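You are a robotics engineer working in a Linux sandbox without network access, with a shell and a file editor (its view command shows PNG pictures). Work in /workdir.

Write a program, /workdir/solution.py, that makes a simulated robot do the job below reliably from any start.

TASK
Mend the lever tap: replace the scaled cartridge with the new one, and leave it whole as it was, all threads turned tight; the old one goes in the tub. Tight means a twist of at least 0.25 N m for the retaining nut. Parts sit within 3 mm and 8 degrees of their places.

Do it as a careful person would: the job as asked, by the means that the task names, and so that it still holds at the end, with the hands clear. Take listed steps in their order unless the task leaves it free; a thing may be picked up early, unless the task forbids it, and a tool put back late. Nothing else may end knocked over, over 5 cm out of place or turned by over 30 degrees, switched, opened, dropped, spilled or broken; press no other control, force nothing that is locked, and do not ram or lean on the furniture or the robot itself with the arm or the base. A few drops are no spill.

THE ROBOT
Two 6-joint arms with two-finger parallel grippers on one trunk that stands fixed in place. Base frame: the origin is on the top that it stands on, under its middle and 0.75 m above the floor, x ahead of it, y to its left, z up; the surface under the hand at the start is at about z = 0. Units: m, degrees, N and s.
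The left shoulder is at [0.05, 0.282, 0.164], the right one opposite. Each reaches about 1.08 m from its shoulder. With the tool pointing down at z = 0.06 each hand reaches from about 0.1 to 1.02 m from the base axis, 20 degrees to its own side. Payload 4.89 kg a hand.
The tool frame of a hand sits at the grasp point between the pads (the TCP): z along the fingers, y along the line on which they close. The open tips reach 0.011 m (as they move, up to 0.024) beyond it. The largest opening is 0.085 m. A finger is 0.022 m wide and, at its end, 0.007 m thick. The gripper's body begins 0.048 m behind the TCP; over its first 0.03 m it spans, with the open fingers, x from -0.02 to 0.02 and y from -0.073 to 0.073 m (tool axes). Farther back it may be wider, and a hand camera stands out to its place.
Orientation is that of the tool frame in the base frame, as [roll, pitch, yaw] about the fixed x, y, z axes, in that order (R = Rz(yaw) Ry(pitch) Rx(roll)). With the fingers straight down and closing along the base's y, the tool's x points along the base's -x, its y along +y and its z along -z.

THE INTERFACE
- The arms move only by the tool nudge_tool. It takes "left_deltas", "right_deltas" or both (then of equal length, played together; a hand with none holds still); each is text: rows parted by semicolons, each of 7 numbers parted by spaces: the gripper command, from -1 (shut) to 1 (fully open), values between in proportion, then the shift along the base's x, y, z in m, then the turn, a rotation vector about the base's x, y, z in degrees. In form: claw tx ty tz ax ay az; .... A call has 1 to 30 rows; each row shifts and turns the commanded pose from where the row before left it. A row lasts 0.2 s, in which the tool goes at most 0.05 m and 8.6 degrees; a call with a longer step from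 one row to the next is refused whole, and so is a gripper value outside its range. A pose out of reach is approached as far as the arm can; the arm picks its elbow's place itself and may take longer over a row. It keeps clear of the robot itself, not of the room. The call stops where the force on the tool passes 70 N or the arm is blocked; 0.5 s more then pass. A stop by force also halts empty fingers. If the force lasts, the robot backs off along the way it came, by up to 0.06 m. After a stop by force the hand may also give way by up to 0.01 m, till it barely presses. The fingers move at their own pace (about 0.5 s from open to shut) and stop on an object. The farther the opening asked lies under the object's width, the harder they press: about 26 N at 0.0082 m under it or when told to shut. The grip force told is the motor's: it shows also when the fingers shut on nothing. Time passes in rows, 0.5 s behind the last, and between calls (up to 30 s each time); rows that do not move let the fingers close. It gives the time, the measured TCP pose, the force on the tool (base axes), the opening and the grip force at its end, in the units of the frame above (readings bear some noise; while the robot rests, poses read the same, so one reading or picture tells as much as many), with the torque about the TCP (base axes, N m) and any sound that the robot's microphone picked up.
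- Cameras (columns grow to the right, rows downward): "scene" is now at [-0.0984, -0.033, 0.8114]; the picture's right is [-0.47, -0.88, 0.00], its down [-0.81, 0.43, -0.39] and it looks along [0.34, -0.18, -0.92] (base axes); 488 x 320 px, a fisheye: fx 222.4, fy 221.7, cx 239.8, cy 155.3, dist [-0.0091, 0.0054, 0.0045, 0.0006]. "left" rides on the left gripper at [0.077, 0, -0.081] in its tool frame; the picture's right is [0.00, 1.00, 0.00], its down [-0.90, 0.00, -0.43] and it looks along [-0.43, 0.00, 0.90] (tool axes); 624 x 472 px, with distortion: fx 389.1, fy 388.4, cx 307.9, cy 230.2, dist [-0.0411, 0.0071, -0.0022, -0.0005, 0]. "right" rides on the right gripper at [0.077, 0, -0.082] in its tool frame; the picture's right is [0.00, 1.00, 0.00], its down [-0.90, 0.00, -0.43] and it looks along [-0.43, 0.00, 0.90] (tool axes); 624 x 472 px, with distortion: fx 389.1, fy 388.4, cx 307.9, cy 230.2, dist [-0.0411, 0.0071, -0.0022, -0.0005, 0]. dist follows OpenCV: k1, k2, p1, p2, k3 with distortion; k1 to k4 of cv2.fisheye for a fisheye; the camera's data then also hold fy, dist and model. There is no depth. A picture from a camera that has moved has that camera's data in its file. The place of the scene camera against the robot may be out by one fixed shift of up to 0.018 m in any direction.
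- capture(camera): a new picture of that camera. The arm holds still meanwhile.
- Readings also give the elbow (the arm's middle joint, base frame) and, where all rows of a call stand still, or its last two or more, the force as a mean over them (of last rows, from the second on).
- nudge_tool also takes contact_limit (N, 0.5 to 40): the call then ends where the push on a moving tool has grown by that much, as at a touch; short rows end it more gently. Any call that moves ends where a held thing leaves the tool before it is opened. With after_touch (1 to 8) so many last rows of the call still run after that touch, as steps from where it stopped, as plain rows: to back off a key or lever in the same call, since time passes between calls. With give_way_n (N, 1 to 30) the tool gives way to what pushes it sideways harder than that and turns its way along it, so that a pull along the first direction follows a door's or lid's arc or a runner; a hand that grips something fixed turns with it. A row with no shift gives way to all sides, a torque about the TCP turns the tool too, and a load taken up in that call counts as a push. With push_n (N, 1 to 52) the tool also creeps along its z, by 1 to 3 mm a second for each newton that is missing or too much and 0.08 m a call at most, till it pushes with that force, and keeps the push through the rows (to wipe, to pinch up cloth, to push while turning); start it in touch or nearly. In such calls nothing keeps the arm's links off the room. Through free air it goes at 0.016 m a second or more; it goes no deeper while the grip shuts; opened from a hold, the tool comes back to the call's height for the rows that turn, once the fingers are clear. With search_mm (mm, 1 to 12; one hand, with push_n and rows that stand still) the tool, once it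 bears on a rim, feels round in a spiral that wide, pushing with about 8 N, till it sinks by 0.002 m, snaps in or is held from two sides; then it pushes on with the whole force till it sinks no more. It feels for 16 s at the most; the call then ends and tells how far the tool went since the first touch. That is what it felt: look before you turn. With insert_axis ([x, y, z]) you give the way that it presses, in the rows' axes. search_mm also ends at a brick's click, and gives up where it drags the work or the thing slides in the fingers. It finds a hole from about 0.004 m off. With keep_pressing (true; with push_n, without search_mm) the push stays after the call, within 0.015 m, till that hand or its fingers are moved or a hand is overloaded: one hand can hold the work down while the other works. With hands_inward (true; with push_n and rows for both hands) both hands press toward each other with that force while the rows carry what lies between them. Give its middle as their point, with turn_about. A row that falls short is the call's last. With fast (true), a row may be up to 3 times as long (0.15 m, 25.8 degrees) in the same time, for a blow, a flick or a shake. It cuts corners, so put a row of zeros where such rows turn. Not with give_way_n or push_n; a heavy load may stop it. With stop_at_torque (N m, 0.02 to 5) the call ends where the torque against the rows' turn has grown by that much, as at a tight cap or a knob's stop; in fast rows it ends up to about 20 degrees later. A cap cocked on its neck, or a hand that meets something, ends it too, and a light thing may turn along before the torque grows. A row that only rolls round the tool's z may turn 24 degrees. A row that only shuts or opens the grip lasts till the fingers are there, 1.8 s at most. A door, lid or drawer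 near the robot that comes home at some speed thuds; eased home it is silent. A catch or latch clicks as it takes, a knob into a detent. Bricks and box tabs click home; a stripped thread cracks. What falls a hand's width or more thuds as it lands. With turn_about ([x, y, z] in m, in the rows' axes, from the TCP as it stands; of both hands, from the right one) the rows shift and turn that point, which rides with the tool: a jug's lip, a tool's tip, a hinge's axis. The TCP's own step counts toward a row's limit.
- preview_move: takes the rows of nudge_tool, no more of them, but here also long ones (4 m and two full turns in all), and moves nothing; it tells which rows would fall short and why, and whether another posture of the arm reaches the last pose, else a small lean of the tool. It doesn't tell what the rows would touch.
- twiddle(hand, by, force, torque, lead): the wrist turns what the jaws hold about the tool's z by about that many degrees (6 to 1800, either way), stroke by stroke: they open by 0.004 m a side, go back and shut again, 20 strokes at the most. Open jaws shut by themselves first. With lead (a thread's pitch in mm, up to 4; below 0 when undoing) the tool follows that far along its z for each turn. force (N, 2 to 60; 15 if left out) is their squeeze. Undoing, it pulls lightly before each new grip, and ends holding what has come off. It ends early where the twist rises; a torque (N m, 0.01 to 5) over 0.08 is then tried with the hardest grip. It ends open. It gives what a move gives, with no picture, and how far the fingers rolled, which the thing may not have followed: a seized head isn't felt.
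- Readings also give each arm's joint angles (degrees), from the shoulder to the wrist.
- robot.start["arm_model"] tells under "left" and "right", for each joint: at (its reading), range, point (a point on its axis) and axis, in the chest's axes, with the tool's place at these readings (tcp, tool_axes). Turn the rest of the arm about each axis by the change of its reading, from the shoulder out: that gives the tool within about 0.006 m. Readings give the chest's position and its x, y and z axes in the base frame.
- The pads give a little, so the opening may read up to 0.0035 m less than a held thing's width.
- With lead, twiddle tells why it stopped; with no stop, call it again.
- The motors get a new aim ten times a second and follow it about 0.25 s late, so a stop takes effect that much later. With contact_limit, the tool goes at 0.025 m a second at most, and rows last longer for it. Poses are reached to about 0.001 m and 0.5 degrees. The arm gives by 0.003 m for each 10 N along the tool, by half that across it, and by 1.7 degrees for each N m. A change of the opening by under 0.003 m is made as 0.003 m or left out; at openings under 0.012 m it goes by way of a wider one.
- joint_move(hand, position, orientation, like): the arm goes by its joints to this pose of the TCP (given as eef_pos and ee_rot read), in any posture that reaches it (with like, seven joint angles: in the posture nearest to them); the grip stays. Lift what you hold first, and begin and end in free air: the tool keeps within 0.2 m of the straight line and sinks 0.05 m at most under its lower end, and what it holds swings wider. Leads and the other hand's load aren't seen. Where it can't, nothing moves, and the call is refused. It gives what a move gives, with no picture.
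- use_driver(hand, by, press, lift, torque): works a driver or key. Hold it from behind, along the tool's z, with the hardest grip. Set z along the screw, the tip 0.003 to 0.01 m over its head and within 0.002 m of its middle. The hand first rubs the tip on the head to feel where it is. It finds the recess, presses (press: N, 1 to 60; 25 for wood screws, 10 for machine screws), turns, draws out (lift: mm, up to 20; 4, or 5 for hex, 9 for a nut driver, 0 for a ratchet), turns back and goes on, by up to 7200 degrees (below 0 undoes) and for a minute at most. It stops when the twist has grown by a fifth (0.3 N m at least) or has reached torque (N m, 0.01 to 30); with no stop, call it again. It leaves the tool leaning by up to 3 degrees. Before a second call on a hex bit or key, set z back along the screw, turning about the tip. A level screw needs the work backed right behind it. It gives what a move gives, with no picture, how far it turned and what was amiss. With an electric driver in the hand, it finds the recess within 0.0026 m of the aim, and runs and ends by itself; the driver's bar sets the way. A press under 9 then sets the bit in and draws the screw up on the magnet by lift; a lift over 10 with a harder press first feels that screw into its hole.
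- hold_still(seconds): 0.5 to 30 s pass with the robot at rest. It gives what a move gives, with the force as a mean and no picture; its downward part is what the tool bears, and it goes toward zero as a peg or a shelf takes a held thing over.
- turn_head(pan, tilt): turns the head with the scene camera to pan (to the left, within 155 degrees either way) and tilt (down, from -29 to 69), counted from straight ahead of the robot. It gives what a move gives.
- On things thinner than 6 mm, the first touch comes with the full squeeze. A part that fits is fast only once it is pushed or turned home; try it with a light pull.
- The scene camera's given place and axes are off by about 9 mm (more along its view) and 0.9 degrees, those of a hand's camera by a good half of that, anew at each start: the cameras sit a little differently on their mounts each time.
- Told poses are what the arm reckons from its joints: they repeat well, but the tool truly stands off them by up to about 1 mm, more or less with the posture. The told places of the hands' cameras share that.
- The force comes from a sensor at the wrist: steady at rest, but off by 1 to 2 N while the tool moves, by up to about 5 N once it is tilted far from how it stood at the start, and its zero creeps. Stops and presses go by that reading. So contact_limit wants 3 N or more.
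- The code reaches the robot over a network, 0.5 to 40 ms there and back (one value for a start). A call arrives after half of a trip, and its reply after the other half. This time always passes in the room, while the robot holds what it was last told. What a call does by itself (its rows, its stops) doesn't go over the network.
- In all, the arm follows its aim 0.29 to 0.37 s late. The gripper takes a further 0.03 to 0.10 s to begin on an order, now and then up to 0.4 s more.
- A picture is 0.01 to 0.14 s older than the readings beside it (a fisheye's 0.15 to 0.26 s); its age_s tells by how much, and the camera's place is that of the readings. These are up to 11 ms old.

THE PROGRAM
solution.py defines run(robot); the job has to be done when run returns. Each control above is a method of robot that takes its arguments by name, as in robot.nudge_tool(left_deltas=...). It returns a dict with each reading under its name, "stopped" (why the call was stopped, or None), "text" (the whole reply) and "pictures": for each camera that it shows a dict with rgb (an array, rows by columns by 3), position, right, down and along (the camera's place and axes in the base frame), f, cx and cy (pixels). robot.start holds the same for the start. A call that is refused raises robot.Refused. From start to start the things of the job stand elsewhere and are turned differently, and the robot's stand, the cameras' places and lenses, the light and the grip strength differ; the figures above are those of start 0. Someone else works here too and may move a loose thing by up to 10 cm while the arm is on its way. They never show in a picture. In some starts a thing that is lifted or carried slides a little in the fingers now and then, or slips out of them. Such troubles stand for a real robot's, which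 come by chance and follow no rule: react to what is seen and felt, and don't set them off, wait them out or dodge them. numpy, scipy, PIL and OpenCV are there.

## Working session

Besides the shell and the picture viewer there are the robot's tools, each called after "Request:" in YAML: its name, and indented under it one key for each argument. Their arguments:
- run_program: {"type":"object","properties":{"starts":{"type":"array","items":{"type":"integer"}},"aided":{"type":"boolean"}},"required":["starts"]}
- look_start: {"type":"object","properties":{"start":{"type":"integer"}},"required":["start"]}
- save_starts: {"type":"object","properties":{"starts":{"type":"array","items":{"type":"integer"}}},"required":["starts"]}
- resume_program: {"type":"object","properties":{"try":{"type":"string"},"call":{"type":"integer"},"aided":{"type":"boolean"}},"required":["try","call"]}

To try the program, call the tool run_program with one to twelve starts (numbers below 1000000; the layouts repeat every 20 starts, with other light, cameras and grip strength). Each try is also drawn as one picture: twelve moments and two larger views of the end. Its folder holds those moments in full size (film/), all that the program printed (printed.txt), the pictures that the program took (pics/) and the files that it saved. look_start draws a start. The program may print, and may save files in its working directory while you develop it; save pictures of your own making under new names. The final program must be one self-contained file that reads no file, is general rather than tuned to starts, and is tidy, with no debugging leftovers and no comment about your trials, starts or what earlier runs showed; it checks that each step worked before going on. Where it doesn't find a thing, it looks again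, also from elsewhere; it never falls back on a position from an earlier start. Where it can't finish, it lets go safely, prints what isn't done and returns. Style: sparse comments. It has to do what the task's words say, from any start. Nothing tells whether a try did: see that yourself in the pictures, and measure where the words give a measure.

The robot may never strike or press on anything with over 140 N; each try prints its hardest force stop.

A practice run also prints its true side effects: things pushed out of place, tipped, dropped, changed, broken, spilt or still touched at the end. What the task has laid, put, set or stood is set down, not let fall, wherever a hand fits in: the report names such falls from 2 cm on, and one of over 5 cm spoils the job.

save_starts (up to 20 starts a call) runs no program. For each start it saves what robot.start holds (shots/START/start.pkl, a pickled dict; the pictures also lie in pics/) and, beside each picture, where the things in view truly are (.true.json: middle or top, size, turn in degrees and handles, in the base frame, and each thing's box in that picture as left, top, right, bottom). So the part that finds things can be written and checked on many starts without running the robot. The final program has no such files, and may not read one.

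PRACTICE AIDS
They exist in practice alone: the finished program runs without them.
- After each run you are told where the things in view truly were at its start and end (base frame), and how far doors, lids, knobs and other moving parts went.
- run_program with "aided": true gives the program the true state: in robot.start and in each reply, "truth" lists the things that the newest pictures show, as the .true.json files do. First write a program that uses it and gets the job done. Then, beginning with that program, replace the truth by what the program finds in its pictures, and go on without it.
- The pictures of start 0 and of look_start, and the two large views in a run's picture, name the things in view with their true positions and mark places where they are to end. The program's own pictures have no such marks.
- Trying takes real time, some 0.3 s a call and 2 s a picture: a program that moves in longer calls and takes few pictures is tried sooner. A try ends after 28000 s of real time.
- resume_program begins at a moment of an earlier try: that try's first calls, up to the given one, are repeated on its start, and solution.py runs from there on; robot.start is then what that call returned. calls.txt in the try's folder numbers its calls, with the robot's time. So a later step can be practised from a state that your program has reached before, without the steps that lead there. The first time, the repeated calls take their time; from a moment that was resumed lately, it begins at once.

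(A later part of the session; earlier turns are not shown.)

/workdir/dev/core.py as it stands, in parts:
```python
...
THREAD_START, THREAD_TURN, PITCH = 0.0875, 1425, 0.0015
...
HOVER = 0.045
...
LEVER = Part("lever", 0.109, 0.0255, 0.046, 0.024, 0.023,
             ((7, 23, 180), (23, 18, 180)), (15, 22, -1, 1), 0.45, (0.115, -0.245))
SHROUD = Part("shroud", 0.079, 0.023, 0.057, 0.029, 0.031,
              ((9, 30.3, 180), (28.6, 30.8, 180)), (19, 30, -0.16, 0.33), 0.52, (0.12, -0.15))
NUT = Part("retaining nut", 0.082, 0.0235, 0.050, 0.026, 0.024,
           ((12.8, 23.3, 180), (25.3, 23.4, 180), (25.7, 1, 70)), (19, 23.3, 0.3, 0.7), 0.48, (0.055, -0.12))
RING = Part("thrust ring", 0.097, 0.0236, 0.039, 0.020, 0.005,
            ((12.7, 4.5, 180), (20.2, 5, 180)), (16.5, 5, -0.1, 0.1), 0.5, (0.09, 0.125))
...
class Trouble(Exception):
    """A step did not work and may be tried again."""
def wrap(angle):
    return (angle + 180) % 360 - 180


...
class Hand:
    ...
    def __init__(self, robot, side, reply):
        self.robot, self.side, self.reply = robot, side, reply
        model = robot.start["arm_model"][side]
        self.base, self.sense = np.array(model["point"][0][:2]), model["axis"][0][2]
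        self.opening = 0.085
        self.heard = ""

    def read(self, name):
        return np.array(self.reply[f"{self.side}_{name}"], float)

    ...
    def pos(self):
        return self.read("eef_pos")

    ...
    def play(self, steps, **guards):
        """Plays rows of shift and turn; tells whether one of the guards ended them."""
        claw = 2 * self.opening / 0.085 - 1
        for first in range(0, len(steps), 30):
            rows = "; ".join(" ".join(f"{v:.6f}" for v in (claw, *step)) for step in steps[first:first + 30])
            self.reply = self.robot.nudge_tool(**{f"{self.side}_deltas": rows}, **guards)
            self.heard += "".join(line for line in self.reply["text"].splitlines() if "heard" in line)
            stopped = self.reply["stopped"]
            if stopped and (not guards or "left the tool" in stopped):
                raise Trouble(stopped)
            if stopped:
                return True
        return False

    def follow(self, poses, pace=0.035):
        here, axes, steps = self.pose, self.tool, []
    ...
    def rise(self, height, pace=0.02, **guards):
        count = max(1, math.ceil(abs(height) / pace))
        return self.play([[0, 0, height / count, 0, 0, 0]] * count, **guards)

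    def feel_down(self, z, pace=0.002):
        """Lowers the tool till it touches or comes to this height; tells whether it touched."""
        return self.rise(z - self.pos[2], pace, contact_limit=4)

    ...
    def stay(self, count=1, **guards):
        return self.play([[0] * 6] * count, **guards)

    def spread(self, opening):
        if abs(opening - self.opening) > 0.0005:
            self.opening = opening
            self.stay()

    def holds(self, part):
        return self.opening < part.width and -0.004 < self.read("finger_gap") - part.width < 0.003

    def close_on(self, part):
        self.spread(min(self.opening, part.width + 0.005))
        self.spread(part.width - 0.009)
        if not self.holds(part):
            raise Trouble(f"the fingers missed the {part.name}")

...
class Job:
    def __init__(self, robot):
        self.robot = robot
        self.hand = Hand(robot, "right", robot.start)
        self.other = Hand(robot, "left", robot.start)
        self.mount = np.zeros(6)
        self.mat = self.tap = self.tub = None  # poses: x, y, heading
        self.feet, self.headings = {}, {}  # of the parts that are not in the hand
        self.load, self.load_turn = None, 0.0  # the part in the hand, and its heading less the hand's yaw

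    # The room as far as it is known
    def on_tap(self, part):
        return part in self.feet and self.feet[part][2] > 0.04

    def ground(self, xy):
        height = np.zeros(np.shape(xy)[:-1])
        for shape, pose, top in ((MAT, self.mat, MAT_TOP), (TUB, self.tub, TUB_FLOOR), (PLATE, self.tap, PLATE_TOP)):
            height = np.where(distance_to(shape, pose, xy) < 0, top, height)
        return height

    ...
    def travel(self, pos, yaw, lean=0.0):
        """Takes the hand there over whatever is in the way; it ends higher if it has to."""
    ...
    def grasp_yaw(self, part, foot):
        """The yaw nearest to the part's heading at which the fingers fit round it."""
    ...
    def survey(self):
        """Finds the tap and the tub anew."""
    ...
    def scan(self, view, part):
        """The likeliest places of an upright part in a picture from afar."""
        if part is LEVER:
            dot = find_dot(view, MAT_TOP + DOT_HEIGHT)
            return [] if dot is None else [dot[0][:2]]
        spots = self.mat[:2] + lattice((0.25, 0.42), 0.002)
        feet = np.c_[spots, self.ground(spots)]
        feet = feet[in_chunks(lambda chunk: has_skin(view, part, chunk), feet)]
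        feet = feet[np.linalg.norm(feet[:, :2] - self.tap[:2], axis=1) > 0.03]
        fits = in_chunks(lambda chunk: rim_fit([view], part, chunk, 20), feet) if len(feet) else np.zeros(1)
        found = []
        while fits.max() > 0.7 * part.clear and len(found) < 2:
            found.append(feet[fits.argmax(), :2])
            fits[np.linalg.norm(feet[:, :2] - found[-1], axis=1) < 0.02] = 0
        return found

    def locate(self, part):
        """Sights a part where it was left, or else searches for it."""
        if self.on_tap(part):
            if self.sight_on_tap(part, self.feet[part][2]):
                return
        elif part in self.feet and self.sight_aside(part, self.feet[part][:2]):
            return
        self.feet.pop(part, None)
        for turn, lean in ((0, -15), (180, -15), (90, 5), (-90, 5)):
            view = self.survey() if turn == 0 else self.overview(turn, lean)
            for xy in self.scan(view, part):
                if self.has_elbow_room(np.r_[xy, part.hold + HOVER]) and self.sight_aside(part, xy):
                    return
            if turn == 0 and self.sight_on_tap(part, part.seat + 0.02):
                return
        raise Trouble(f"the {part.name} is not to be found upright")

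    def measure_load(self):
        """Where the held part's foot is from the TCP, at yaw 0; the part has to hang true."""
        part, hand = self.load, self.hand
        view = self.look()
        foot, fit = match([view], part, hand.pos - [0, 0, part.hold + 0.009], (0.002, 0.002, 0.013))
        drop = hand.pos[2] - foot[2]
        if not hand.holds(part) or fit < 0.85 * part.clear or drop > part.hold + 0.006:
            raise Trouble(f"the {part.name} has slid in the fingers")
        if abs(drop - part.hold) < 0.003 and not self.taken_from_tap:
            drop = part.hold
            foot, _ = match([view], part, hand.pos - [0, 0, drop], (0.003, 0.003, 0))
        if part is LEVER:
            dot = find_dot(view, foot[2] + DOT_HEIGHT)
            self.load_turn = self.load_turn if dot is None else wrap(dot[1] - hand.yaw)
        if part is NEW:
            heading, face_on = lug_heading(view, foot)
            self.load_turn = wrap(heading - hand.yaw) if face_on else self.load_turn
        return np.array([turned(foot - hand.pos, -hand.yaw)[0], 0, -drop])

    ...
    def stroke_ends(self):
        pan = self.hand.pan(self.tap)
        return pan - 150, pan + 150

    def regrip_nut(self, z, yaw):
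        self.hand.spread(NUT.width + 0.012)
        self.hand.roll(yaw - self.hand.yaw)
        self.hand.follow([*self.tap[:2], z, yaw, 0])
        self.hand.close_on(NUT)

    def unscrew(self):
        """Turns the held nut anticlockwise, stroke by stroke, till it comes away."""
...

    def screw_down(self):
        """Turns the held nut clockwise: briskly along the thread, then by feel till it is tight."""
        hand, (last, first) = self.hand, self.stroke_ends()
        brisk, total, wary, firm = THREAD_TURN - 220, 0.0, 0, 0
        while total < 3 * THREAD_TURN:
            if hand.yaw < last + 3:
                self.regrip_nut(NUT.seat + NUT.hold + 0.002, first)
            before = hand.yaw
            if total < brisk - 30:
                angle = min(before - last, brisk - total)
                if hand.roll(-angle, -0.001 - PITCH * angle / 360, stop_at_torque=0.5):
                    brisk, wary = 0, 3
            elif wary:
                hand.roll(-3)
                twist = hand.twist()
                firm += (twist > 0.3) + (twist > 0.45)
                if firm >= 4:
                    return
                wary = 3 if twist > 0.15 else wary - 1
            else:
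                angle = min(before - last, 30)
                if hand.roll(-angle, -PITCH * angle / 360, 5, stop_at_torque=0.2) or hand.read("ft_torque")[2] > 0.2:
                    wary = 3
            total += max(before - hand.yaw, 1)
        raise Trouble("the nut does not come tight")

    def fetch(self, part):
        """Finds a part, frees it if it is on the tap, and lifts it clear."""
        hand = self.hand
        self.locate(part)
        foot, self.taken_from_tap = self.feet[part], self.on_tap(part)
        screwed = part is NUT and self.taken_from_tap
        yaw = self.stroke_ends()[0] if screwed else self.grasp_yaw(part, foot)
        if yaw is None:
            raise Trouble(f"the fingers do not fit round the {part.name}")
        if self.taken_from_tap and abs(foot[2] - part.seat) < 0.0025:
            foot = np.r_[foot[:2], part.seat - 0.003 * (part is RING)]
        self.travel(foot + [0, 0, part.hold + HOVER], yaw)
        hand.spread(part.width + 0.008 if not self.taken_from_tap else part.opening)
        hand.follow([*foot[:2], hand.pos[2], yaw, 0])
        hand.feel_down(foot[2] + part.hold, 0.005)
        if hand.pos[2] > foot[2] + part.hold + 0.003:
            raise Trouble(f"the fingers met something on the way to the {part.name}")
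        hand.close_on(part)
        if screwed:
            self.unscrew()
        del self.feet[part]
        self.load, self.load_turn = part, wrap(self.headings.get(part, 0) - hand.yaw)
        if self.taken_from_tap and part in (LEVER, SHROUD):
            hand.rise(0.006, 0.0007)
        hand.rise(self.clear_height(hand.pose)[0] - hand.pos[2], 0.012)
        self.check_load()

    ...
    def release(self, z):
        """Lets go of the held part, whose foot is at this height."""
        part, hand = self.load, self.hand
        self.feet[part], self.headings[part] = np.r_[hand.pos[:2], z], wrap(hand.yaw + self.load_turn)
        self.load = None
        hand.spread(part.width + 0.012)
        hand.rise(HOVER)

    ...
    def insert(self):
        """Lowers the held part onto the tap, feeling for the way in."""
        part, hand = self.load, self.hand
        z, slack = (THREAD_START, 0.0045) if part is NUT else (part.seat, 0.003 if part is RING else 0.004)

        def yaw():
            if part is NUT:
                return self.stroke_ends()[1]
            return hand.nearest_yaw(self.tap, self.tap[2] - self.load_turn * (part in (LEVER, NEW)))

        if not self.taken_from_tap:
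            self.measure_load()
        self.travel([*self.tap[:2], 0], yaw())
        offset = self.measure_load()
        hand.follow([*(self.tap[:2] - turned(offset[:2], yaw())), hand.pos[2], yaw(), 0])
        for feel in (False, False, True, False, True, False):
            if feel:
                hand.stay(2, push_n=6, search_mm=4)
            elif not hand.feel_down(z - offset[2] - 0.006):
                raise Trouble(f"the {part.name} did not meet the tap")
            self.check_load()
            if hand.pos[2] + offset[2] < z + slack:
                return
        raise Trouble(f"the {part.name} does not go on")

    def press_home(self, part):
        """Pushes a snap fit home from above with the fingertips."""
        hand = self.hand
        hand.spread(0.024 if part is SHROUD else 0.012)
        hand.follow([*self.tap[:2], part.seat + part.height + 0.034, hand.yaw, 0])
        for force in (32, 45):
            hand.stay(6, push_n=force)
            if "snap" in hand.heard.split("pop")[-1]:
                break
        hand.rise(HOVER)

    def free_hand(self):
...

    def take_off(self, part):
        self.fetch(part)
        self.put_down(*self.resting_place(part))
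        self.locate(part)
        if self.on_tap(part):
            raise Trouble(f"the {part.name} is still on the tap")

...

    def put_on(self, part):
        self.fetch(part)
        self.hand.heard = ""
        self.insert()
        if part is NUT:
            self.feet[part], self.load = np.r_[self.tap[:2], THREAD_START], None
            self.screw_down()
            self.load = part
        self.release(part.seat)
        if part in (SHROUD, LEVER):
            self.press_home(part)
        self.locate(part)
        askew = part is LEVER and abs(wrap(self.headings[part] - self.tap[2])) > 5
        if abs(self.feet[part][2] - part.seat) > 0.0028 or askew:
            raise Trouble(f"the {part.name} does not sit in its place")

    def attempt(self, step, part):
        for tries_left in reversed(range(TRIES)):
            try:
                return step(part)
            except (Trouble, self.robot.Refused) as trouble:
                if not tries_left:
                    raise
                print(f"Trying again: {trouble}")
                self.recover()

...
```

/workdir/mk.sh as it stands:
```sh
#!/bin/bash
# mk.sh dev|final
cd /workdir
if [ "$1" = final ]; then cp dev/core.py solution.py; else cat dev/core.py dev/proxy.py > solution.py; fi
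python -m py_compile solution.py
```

```bash
cd /workdir && python - <<'EOF'
s=open('dev/core.py').read()
def rep(a,b,n=1):
    global s
    assert s.count(a)>=1,a
    assert n is None or s.count(a)==n,(a,s.count(a))
    s=s.replace(a,b)
rep('''            if stopped and (not guards or "left the tool" in stopped):
                raise Trouble(stopped)
            if stopped:
                return True
''','''            if stopped:
                if self.gripping if "left the tool" in stopped else not guards:
                    raise Trouble(stopped)
                return True
''')
rep('''        self.opening = 0.085
        self.heard = ""
''','''        self.opening, self.gripping = 0.085, False
        self.heard = ""
''')
rep('''            self.opening = opening
            self.stay()
''','''            self.opening, self.gripping = opening, False
            self.stay()
''')
rep('''        return self.opening < part.width and -0.004''','''        return self.gripping and -0.004''')
rep('''        self.spread(part.width - 0.009)
''','''        self.spread(part.width - 0.009)
        self.gripping = True
''')
rep('''        self.load, self.load_turn = None, 0.0  # the part in the hand, and its heading less the hand's yaw
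''','''        self.load = None  # the part in the hand
        self.load_drop = self.load_turn = 0.0  # its foot's depth under the TCP, and its heading less the yaw
''')
rep('''        if abs(drop - part.hold) < 0.003 and not self.taken_from_tap:
            drop = part.hold
''','''        if abs(drop - self.load_drop) < 0.003:
            drop = self.load_drop
''')
rep('''        foot, self.taken_from_tap = self.feet[part], self.on_tap(part)
        screwed = part is NUT and self.taken_from_tap
        yaw = self.stroke_ends()[0] if screwed else self.grasp_yaw(part, foot)
        if yaw is None:
            raise Trouble(f"the fingers do not fit round the {part.name}")
        if self.taken_from_tap and abs(foot[2] - part.seat) < 0.0025:
            foot = np.r_[foot[:2], part.seat - 0.003 * (part is RING)]
        self.travel(foot + [0, 0, part.hold + HOVER], yaw)
        hand.spread(part.width + 0.008 if not self.taken_from_tap else part.opening)
        hand.follow([*foot[:2], hand.pos[2], yaw, 0])
        hand.feel_down(foot[2] + part.hold, 0.005)
        if hand.pos[2] > foot[2] + part.hold + 0.003:
            raise Trouble(f"the fingers met something on the way to the {part.name}")
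        hand.close_on(part)
        if screwed:
            self.unscrew()
        del self.feet[part]
        self.load, self.load_turn = part, wrap(self.headings.get(part, 0) - hand.yaw)
        if self.taken_from_tap and part in (LEVER, SHROUD):
''','''        fitted = self.on_tap(part)
        foot = np.r_[self.feet[part][:2], part.seat] if self.sits(part) else self.feet[part]
        yaw = self.stroke_ends()[0] if fitted and part is NUT else self.grasp_yaw(part, foot)
        if yaw is None:
            raise Trouble(f"the fingers do not fit round the {part.name}")
        z = foot[2] + part.hold - 0.003 * (fitted and part is RING)
        self.travel([*foot[:2], z + HOVER], yaw)
        hand.spread(part.width + 0.008)
        hand.follow([*foot[:2], hand.pos[2], yaw, 0])
        hand.feel_down(z, 0.005)
        if hand.pos[2] > z + 0.003:
            raise Trouble(f"the fingers met something on the way to the {part.name}")
        hand.close_on(part)
        self.load_drop = hand.pos[2] - foot[2]
        if fitted and part is NUT:
            self.unscrew()
        del self.feet[part]
        self.load, self.load_turn = part, wrap(self.headings.get(part, 0) - hand.yaw)
        if fitted and part in (LEVER, SHROUD):
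''')
rep('''        """Finds a part, frees it if it is on the tap, and lifts it clear."""
        hand = self.hand
        self.locate(part)
''','''        """Takes a part that was just sighted, frees it if it is on the tap, and lifts it clear."""
        hand = self.hand
''')
rep('''        if not self.taken_from_tap:
            self.measure_load()
''','''        self.measure_load()
''')
rep('''    def ground(self, xy):''','''    def sits(self, part):
        askew = part is LEVER and abs(wrap(self.headings[part] - self.tap[2])) > 5
        return abs(self.feet[part][2] - part.seat) < 0.0028 and not askew

    def ground(self, xy):''')
rep('''    def screw_down(self):
        """Turns the held nut clockwise: briskly along the thread, then by feel till it is tight."""
        hand, (last, first) = self.hand, self.stroke_ends()
        brisk, total, wary, firm = THREAD_TURN - 220, 0.0, 0, 0
''','''    def screw_down(self, brisk):
        """Turns the held nut clockwise: briskly by so many degrees, then by feel till it is tight."""
        hand, (last, first) = self.hand, self.stroke_ends()
        total, wary, firm = 0.0, 0, 0
''')
rep('''                if firm >= 4:
                    return
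''','''                if firm >= 4:
                    hand.spread(NUT.opening)
                    return
''')
rep('''            if "snap" in hand.heard.split("pop")[-1]:
                break
        hand.rise(HOVER)
''','''            if "snap" in hand.heard.split("pop")[-1]:
                break
        hand.rise(0.015)
''')
rep('''    def take_off(self, part):
        self.fetch(part)
''','''    def take_off(self, part):
        self.locate(part)
        self.fetch(part)
''')
rep('''        self.survey()
        self.fetch(part)
''','''        self.survey()
        self.locate(part)
        self.fetch(part)
''')
a=s.index('    def put_on(self, part):'); b=s.index('    def attempt(')
s=s[:a]+'''    def put_on(self, part):
        hand = self.hand
        self.locate(part)
        if not self.sits(part):
            self.fetch(part)
            hand.heard = ""
            self.insert()
            if part is NUT:
                self.feet[part], self.load = np.r_[self.tap[:2], part.seat], None
                self.screw_down(THREAD_TURN - 220)
            else:
                self.release(part.seat)
        elif part is NUT:
            self.regrip_nut(part.seat + part.hold + 0.002, self.stroke_ends()[1])
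            self.screw_down(0)
        if part in (SHROUD, LEVER):
            self.press_home(part)
        self.locate(part)
        if not self.sits(part):
            raise Trouble(f"the {part.name} does not sit in its place")

'''+s[b:]
rep("while fits.max() > 0.7 * part.clear and","while fits.max() > part.clear - 0.06 and")
open('dev/core.py','w').write(s)
EOF
./mk.sh dev; grep -E 'screw' runs/017_start100/log.txt | cut -c1-140 | grep -v -E 'spread' | awk '{$2="";print}' | sed 's/<put_on//; s/<take_off//; s/ey=[-0-9]*//; s/retnut//' | tail -n 52; grep -c . runs/017_start100/log.txt;  grep -h -E 'insert' runs/017_start1{00,17}/log.txt | grep -E 'STOP' | cut -c1-150 | sed 's/<put_on//; s/ey=[-0-9]*//; s/STOP stopped in row//'| head -20
```

```text
85  t=114.2 rise<unscrew<fetch  p=259.9 19.6 106.8 y=199.1 F=-0.3 -1.0 -0.3 Tz=0.01 g=50.9  STOP stopped in row 3 (ri
87  t=118.7 roll<regrip_nut<unscrew<fetch  p=259.9 19.6 106.5 y=-100.5 F=1.1 -0.2 -0.5 Tz=-0.01 g=62.4 
88  t=119.5 follow<regrip_nut<unscrew<fetch  p=259.9 19.6 106.6 y=-100.4 F=0.4 -0.2 -0.6 Tz=-0.01 g=62.4 
91  t=125.0 roll<unscrew<fetch  p=259.9 19.5 107.9 y=199.4 F=1.1 0.1 -4.8 Tz=-0.06 g=50.9 
92  t=126.3 rise<unscrew<fetch  p=259.9 19.5 107.9 y=199.4 F=-0.2 -0.6 -0.5 Tz=0.00 g=50.9  STOP stopped in row 4 (ri
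94  t=130.8 roll<regrip_nut<unscrew<fetch  p=260.0 19.4 108.2 y=-100.5 F=0.4 0.5 -1.4 Tz=-0.02 g=62.1 
95  t=131.6 follow<regrip_nut<unscrew<fetch  p=259.9 19.4 108.2 y=-100.5 F=0.6 0.8 -1.3 Tz=-0.01 g=62.1 
98  t=137.1 roll<unscrew<fetch  p=259.8 19.7 108.6 y=199.5 F=1.4 0.3 -4.5 Tz=-0.05 g=50.6 
99  t=138.4 rise<unscrew<fetch  p=259.8 19.7 108.6 y=199.5 F=0.5 -0.6 -0.4 Tz=0.00 g=50.6  STOP stopped in row 4 (rig
101  t=142.9 roll<regrip_nut<unscrew<fetch  p=260.0 19.5 108.2 y=-100.7 F=0.7 0.5 -0.3 Tz=0.00 g=62.1 
102  t=143.7 follow<regrip_nut<unscrew<fetch  p=260.0 19.5 109.0 y=-100.3 F=-0.2 0.8 -0.6 Tz=-0.01 g=62.1 
105  t=149.2 roll<unscrew<fetch  p=259.9 19.7 110.5 y=199.4 F=0.5 -0.3 -5.0 Tz=-0.05 g=50.9 
106  t=150.5 rise<unscrew<fetch  p=259.9 19.7 110.5 y=199.4 F=-0.4 -1.1 -1.1 Tz=0.02 g=50.9  STOP stopped in row 4 (r
108  t=155.0 roll<regrip_nut<unscrew<fetch  p=259.4 19.4 110.8 y=-100.8 F=1.0 -0.4 -1.4 Tz=0.00 g=62.4 
109  t=155.8 follow<regrip_nut<unscrew<fetch  p=260.3 19.2 109.8 y=-100.3 F=0.3 0.3 0.1 Tz=0.00 g=62.4 
112  t=161.3 roll<unscrew<fetch  p=260.1 19.6 113.0 y=199.6 F=0.6 -0.3 -1.0 Tz=-0.04 g=50.9 
113  t=162.8 rise<unscrew<fetch  p=260.4 19.7 116.8 y=199.4 F=0.4 0.3 -2.2 Tz=-0.01 g=50.9 
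221  t=314.4 roll<screw_down  p=260.1 19.5 110.4 y=-100.4 F=0.0 -4.1 2.9 Tz=0.06 g=50.9 
223  t=319.4 roll<regrip_nut<screw_down  p=260.2 20.1 108.2 y=199.8 F=0.5 0.4 -0.6 Tz=0.00 g=62.1 
224  t=320.2 follow<regrip_nut<screw_down  p=259.1 20.2 108.5 y=199.3 F=0.4 0.1 -0.7 Tz=0.00 g=62.1 
227  t=325.8 roll<screw_down  p=259.9 19.0 107.2 y=-100.5 F=2.4 -3.8 5.5 Tz=0.03 g=50.9 
229  t=330.7 roll<regrip_nut<screw_down  p=259.0 20.1 105.3 y=199.8 F=0.1 -0.5 -0.4 Tz=0.00 g=62.4 
230  t=331.5 follow<regrip_nut<screw_down  p=259.8 20.0 107.2 y=199.3 F=0.5 0.2 -0.3 Tz=-0.01 g=62.4 
233  t=337.0 roll<screw_down  p=260.0 19.9 106.0 y=-100.7 F=0.6 -0.5 2.6 Tz=0.03 g=50.6 
235  t=341.8 roll<regrip_nut<screw_down  p=259.7 19.6 104.9 y=199.2 F=0.2 0.1 -0.8 Tz=0.00 g=62.1 
236  t=342.7 follow<regrip_nut<screw_down  p=259.6 19.7 106.9 y=199.7 F=-0.1 -0.2 -1.2 Tz=-0.01 g=62.1 
239  t=348.2 roll<screw_down  p=259.7 19.4 105.9 y=-100.7 F=3.7 -1.1 2.2 Tz=0.00 g=50.9 
241  t=353.1 roll<regrip_nut<screw_down  p=259.0 19.7 104.5 y=199.9 F=0.6 0.5 -0.7 Tz=0.00 g=62.1 
242  t=353.9 follow<regrip_nut<screw_down  p=260.1 19.7 107.6 y=199.3 F=0.3 -0.7 -1.1 Tz=-0.03 g=62.1 
245  t=357.9 roll<screw_down  p=260.2 19.4 107.6 y=169.4 F=0.6 -0.2 -0.1 Tz=-0.01 g=50.9 
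246  t=359.7 roll<screw_down  p=260.1 19.3 107.5 y=139.6 F=0.8 -0.2 -0.8 Tz=-0.06 g=50.9 
247  t=361.6 roll<screw_down  p=260.0 19.4 107.3 y=109.2 F=0.8 -3.9 -0.6 Tz=0.02 g=50.9 
248  t=363.4 roll<screw_down  p=259.9 19.4 107.2 y=79.3 F=0.8 -0.5 -1.1 Tz=-0.07 g=50.9 
249  t=365.2 roll<screw_down  p=259.8 19.4 107.1 y=49.2 F=0.7 -0.6 0.1 Tz=-0.02 g=50.9 
250  t=368.0 roll<screw_down  p=259.7 19.7 107.0 y=19.3 F=0.3 1.0 -1.2 Tz=-0.04 g=50.9 
251  t=370.7 roll<screw_down  p=259.7 19.8 106.9 y=-10.7 F=1.7 1.8 -4.9 Tz=0.02 g=50.9 
252  t=371.9 roll<screw_down  p=259.7 19.8 106.9 y=-19.1 F=-1.4 -1.4 -1.5 Tz=-0.24 g=50.9  STOP stopped in row 4 (right
253  t=373.6 roll<screw_down  p=259.7 19.9 106.9 y=-21.1 F=-0.5 -2.4 4.8 Tz=0.17 g=50.9 
254  t=374.5 stay<twist<screw_down  p=259.7 19.9 106.9 y=-21.1 F=0.1 -1.7 4.0 Tz=0.13 g=50.9 
255  t=375.3 stay<twist<screw_down  p=259.7 19.9 106.9 y=-21.2 F=-0.2 -1.5 3.2 Tz=0.16 g=50.9 
256  t=376.1 roll<screw_down  p=259.7 19.9 106.9 y=-23.6 F=0.2 -1.1 4.1 Tz=0.37 g=50.9 
257  t=377.0 stay<twist<screw_down  p=259.7 19.9 106.9 y=-23.8 F=-0.4 -1.8 4.7 Tz=0.30 g=50.9 
258  t=377.8 stay<twist<screw_down  p=259.7 19.9 106.9 y=-23.9 F=-0.4 -1.5 5.0 Tz=0.23 g=50.9 
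259  t=378.7 roll<screw_down  p=259.7 19.9 106.9 y=-26.6 F=0.1 -1.1 4.1 Tz=0.48 g=50.9 
260  t=379.5 stay<twist<screw_down  p=259.7 20.0 106.9 y=-26.7 F=-0.2 -1.3 4.0 Tz=0.39 g=50.9 
261  t=380.4 stay<twist<screw_down  p=259.7 20.0 106.9 y=-26.9 F=-0.6 -2.0 5.3 Tz=0.29 g=50.9 
262  t=381.2 roll<screw_down  p=259.8 20.0 106.7 y=-29.4 F=0.4 -1.5 4.8 Tz=0.51 g=50.9 
263  t=382.1 stay<twist<screw_down  p=259.8 20.0 106.7 y=-29.5 F=-0.6 -2.4 6.1 Tz=0.42 g=50.9 
264  t=382.9 stay<twist<screw_down  p=259.8 20.0 106.7 y=-29.7 F=0.0 -1.5 4.8 Tz=0.43 g=50.9 
265  t=383.7 roll<screw_down  p=259.7 19.9 106.4 y=-32.4 F=-0.2 -1.8 4.0 Tz=0.48 g=50.9 
266  t=384.6 stay<twist<screw_down  p=259.7 20.0 106.4 y=-32.5 F=-0.9 -1.5 4.2 Tz=0.39 g=50.9 
267  t=385.4 stay<twist<screw_down  p=259.7 20.0 106.4 y=-32.7 F=0.3 -0.3 1.0 Tz=0.46 g=50.9 
469
175 r t=250.9 rise<feel_down<insert newcar p=259.8 19.9 130.3 y=-0.4 F=0.6 -0.2 -0.3 Tz=-0.03 g=9.9   4 (right hand):
197 r t=276.9 rise<feel_down<insert thrrin p=259.4 20.7 120.4 y=-1.1 F=0.8 -0.2 0.5 Tz=-0.01 g=38.7   24 (right hand)
220 r t=310.9 rise<feel_down<insert retnut p=259.8 19.3 111.7 y=199.4 F=0.5 -0.9 0.2 Tz=-0.02 g=50.9   6 (right hand)
290 r t=418.1 rise<feel_down<insert shrshr p=260.7 20.1 103.8 y=-1.3 F=0.9 -0.2 0.0 Tz=-0.03 g=57.3   14 (right hand)
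318 r t=458.6 rise<feel_down<insert shrshr p=259.9 20.0 103.6 y=-1.5 F=0.4 0.2 1.0 Tz=0.00 g=57.3   14 (right hand): 
346 r t=499.5 rise<feel_down<insert shrshr p=260.0 19.6 104.0 y=-1.5 F=1.0 -0.1 0.8 Tz=0.00 g=57.3   14 (right hand):
374 r t=540.4 rise<feel_down<insert shrshr p=260.4 20.0 103.8 y=-1.3 F=0.9 0.1 1.1 Tz=-0.01 g=57.3   14 (right hand):
400 r t=575.5 rise<feel_down<insert levlev p=261.0 20.7 136.6 y=-1.0 F=0.7 -1.1 0.1 Tz=0.00 g=45.4   24 (right hand):
175 r t=251.4 rise<feel_down<insert newcar p=209.6 70.1 130.3 y=0.6 F=0.5 -0.8 1.4 Tz=0.02 g=9.9   4 (right hand): th
197 r t=277.2 rise<feel_down<insert thrrin p=210.5 70.0 120.3 y=0.2 F=0.2 -0.2 1.1 Tz=0.00 g=38.4   22 (right hand): 
220 r t=310.9 rise<feel_down<insert retnut p=210.1 69.9 111.4 y=207.8 F=-0.2 -0.4 -0.9 Tz=0.01 g=50.7   8 (right hand
306 r t=437.9 rise<feel_down<insert shrshr p=210.6 69.8 103.6 y=-0.1 F=0.5 -0.5 1.4 Tz=0.02 g=56.8   13 (right hand):
334 r t=480.1 rise<feel_down<insert shrshr p=209.6 69.9 103.6 y=-0.2 F=0.2 0.3 1.1 Tz=0.02 g=56.8   13 (right hand): 
362 r t=520.9 rise<feel_down<insert shrshr p=209.9 69.8 103.7 y=-0.2 F=0.4 -0.1 1.0 Tz=0.01 g=57.1   13 (right hand):
390 r t=561.9 rise<feel_down<insert shrshr p=210.7 69.9 103.6 y=-0.5 F=-0.1 -0.2 1.1 Tz=0.01 g=57.1   14 (right hand)
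416 r t=595.3 rise<feel_down<insert levlev p=211.4 69.9 148.5 y=-0.6 F=-1.5 -0.1 -0.3 Tz=0.02 g=45.6   17 (right hand
417 r t=596.3 rise<feel_down<insert levlev p=211.6 69.9 148.8 y=-0.5 F=-0.1 -0.1 -1.2 Tz=0.03 g=45.6   3 (right hand)
418 r t=603.0 stay<insert levlev p=210.5 69.4 136.6 y=-0.6 F=0.5 0.4 -0.1 Tz=0.01 g=45.6   2 (right hand): it sank a 
```

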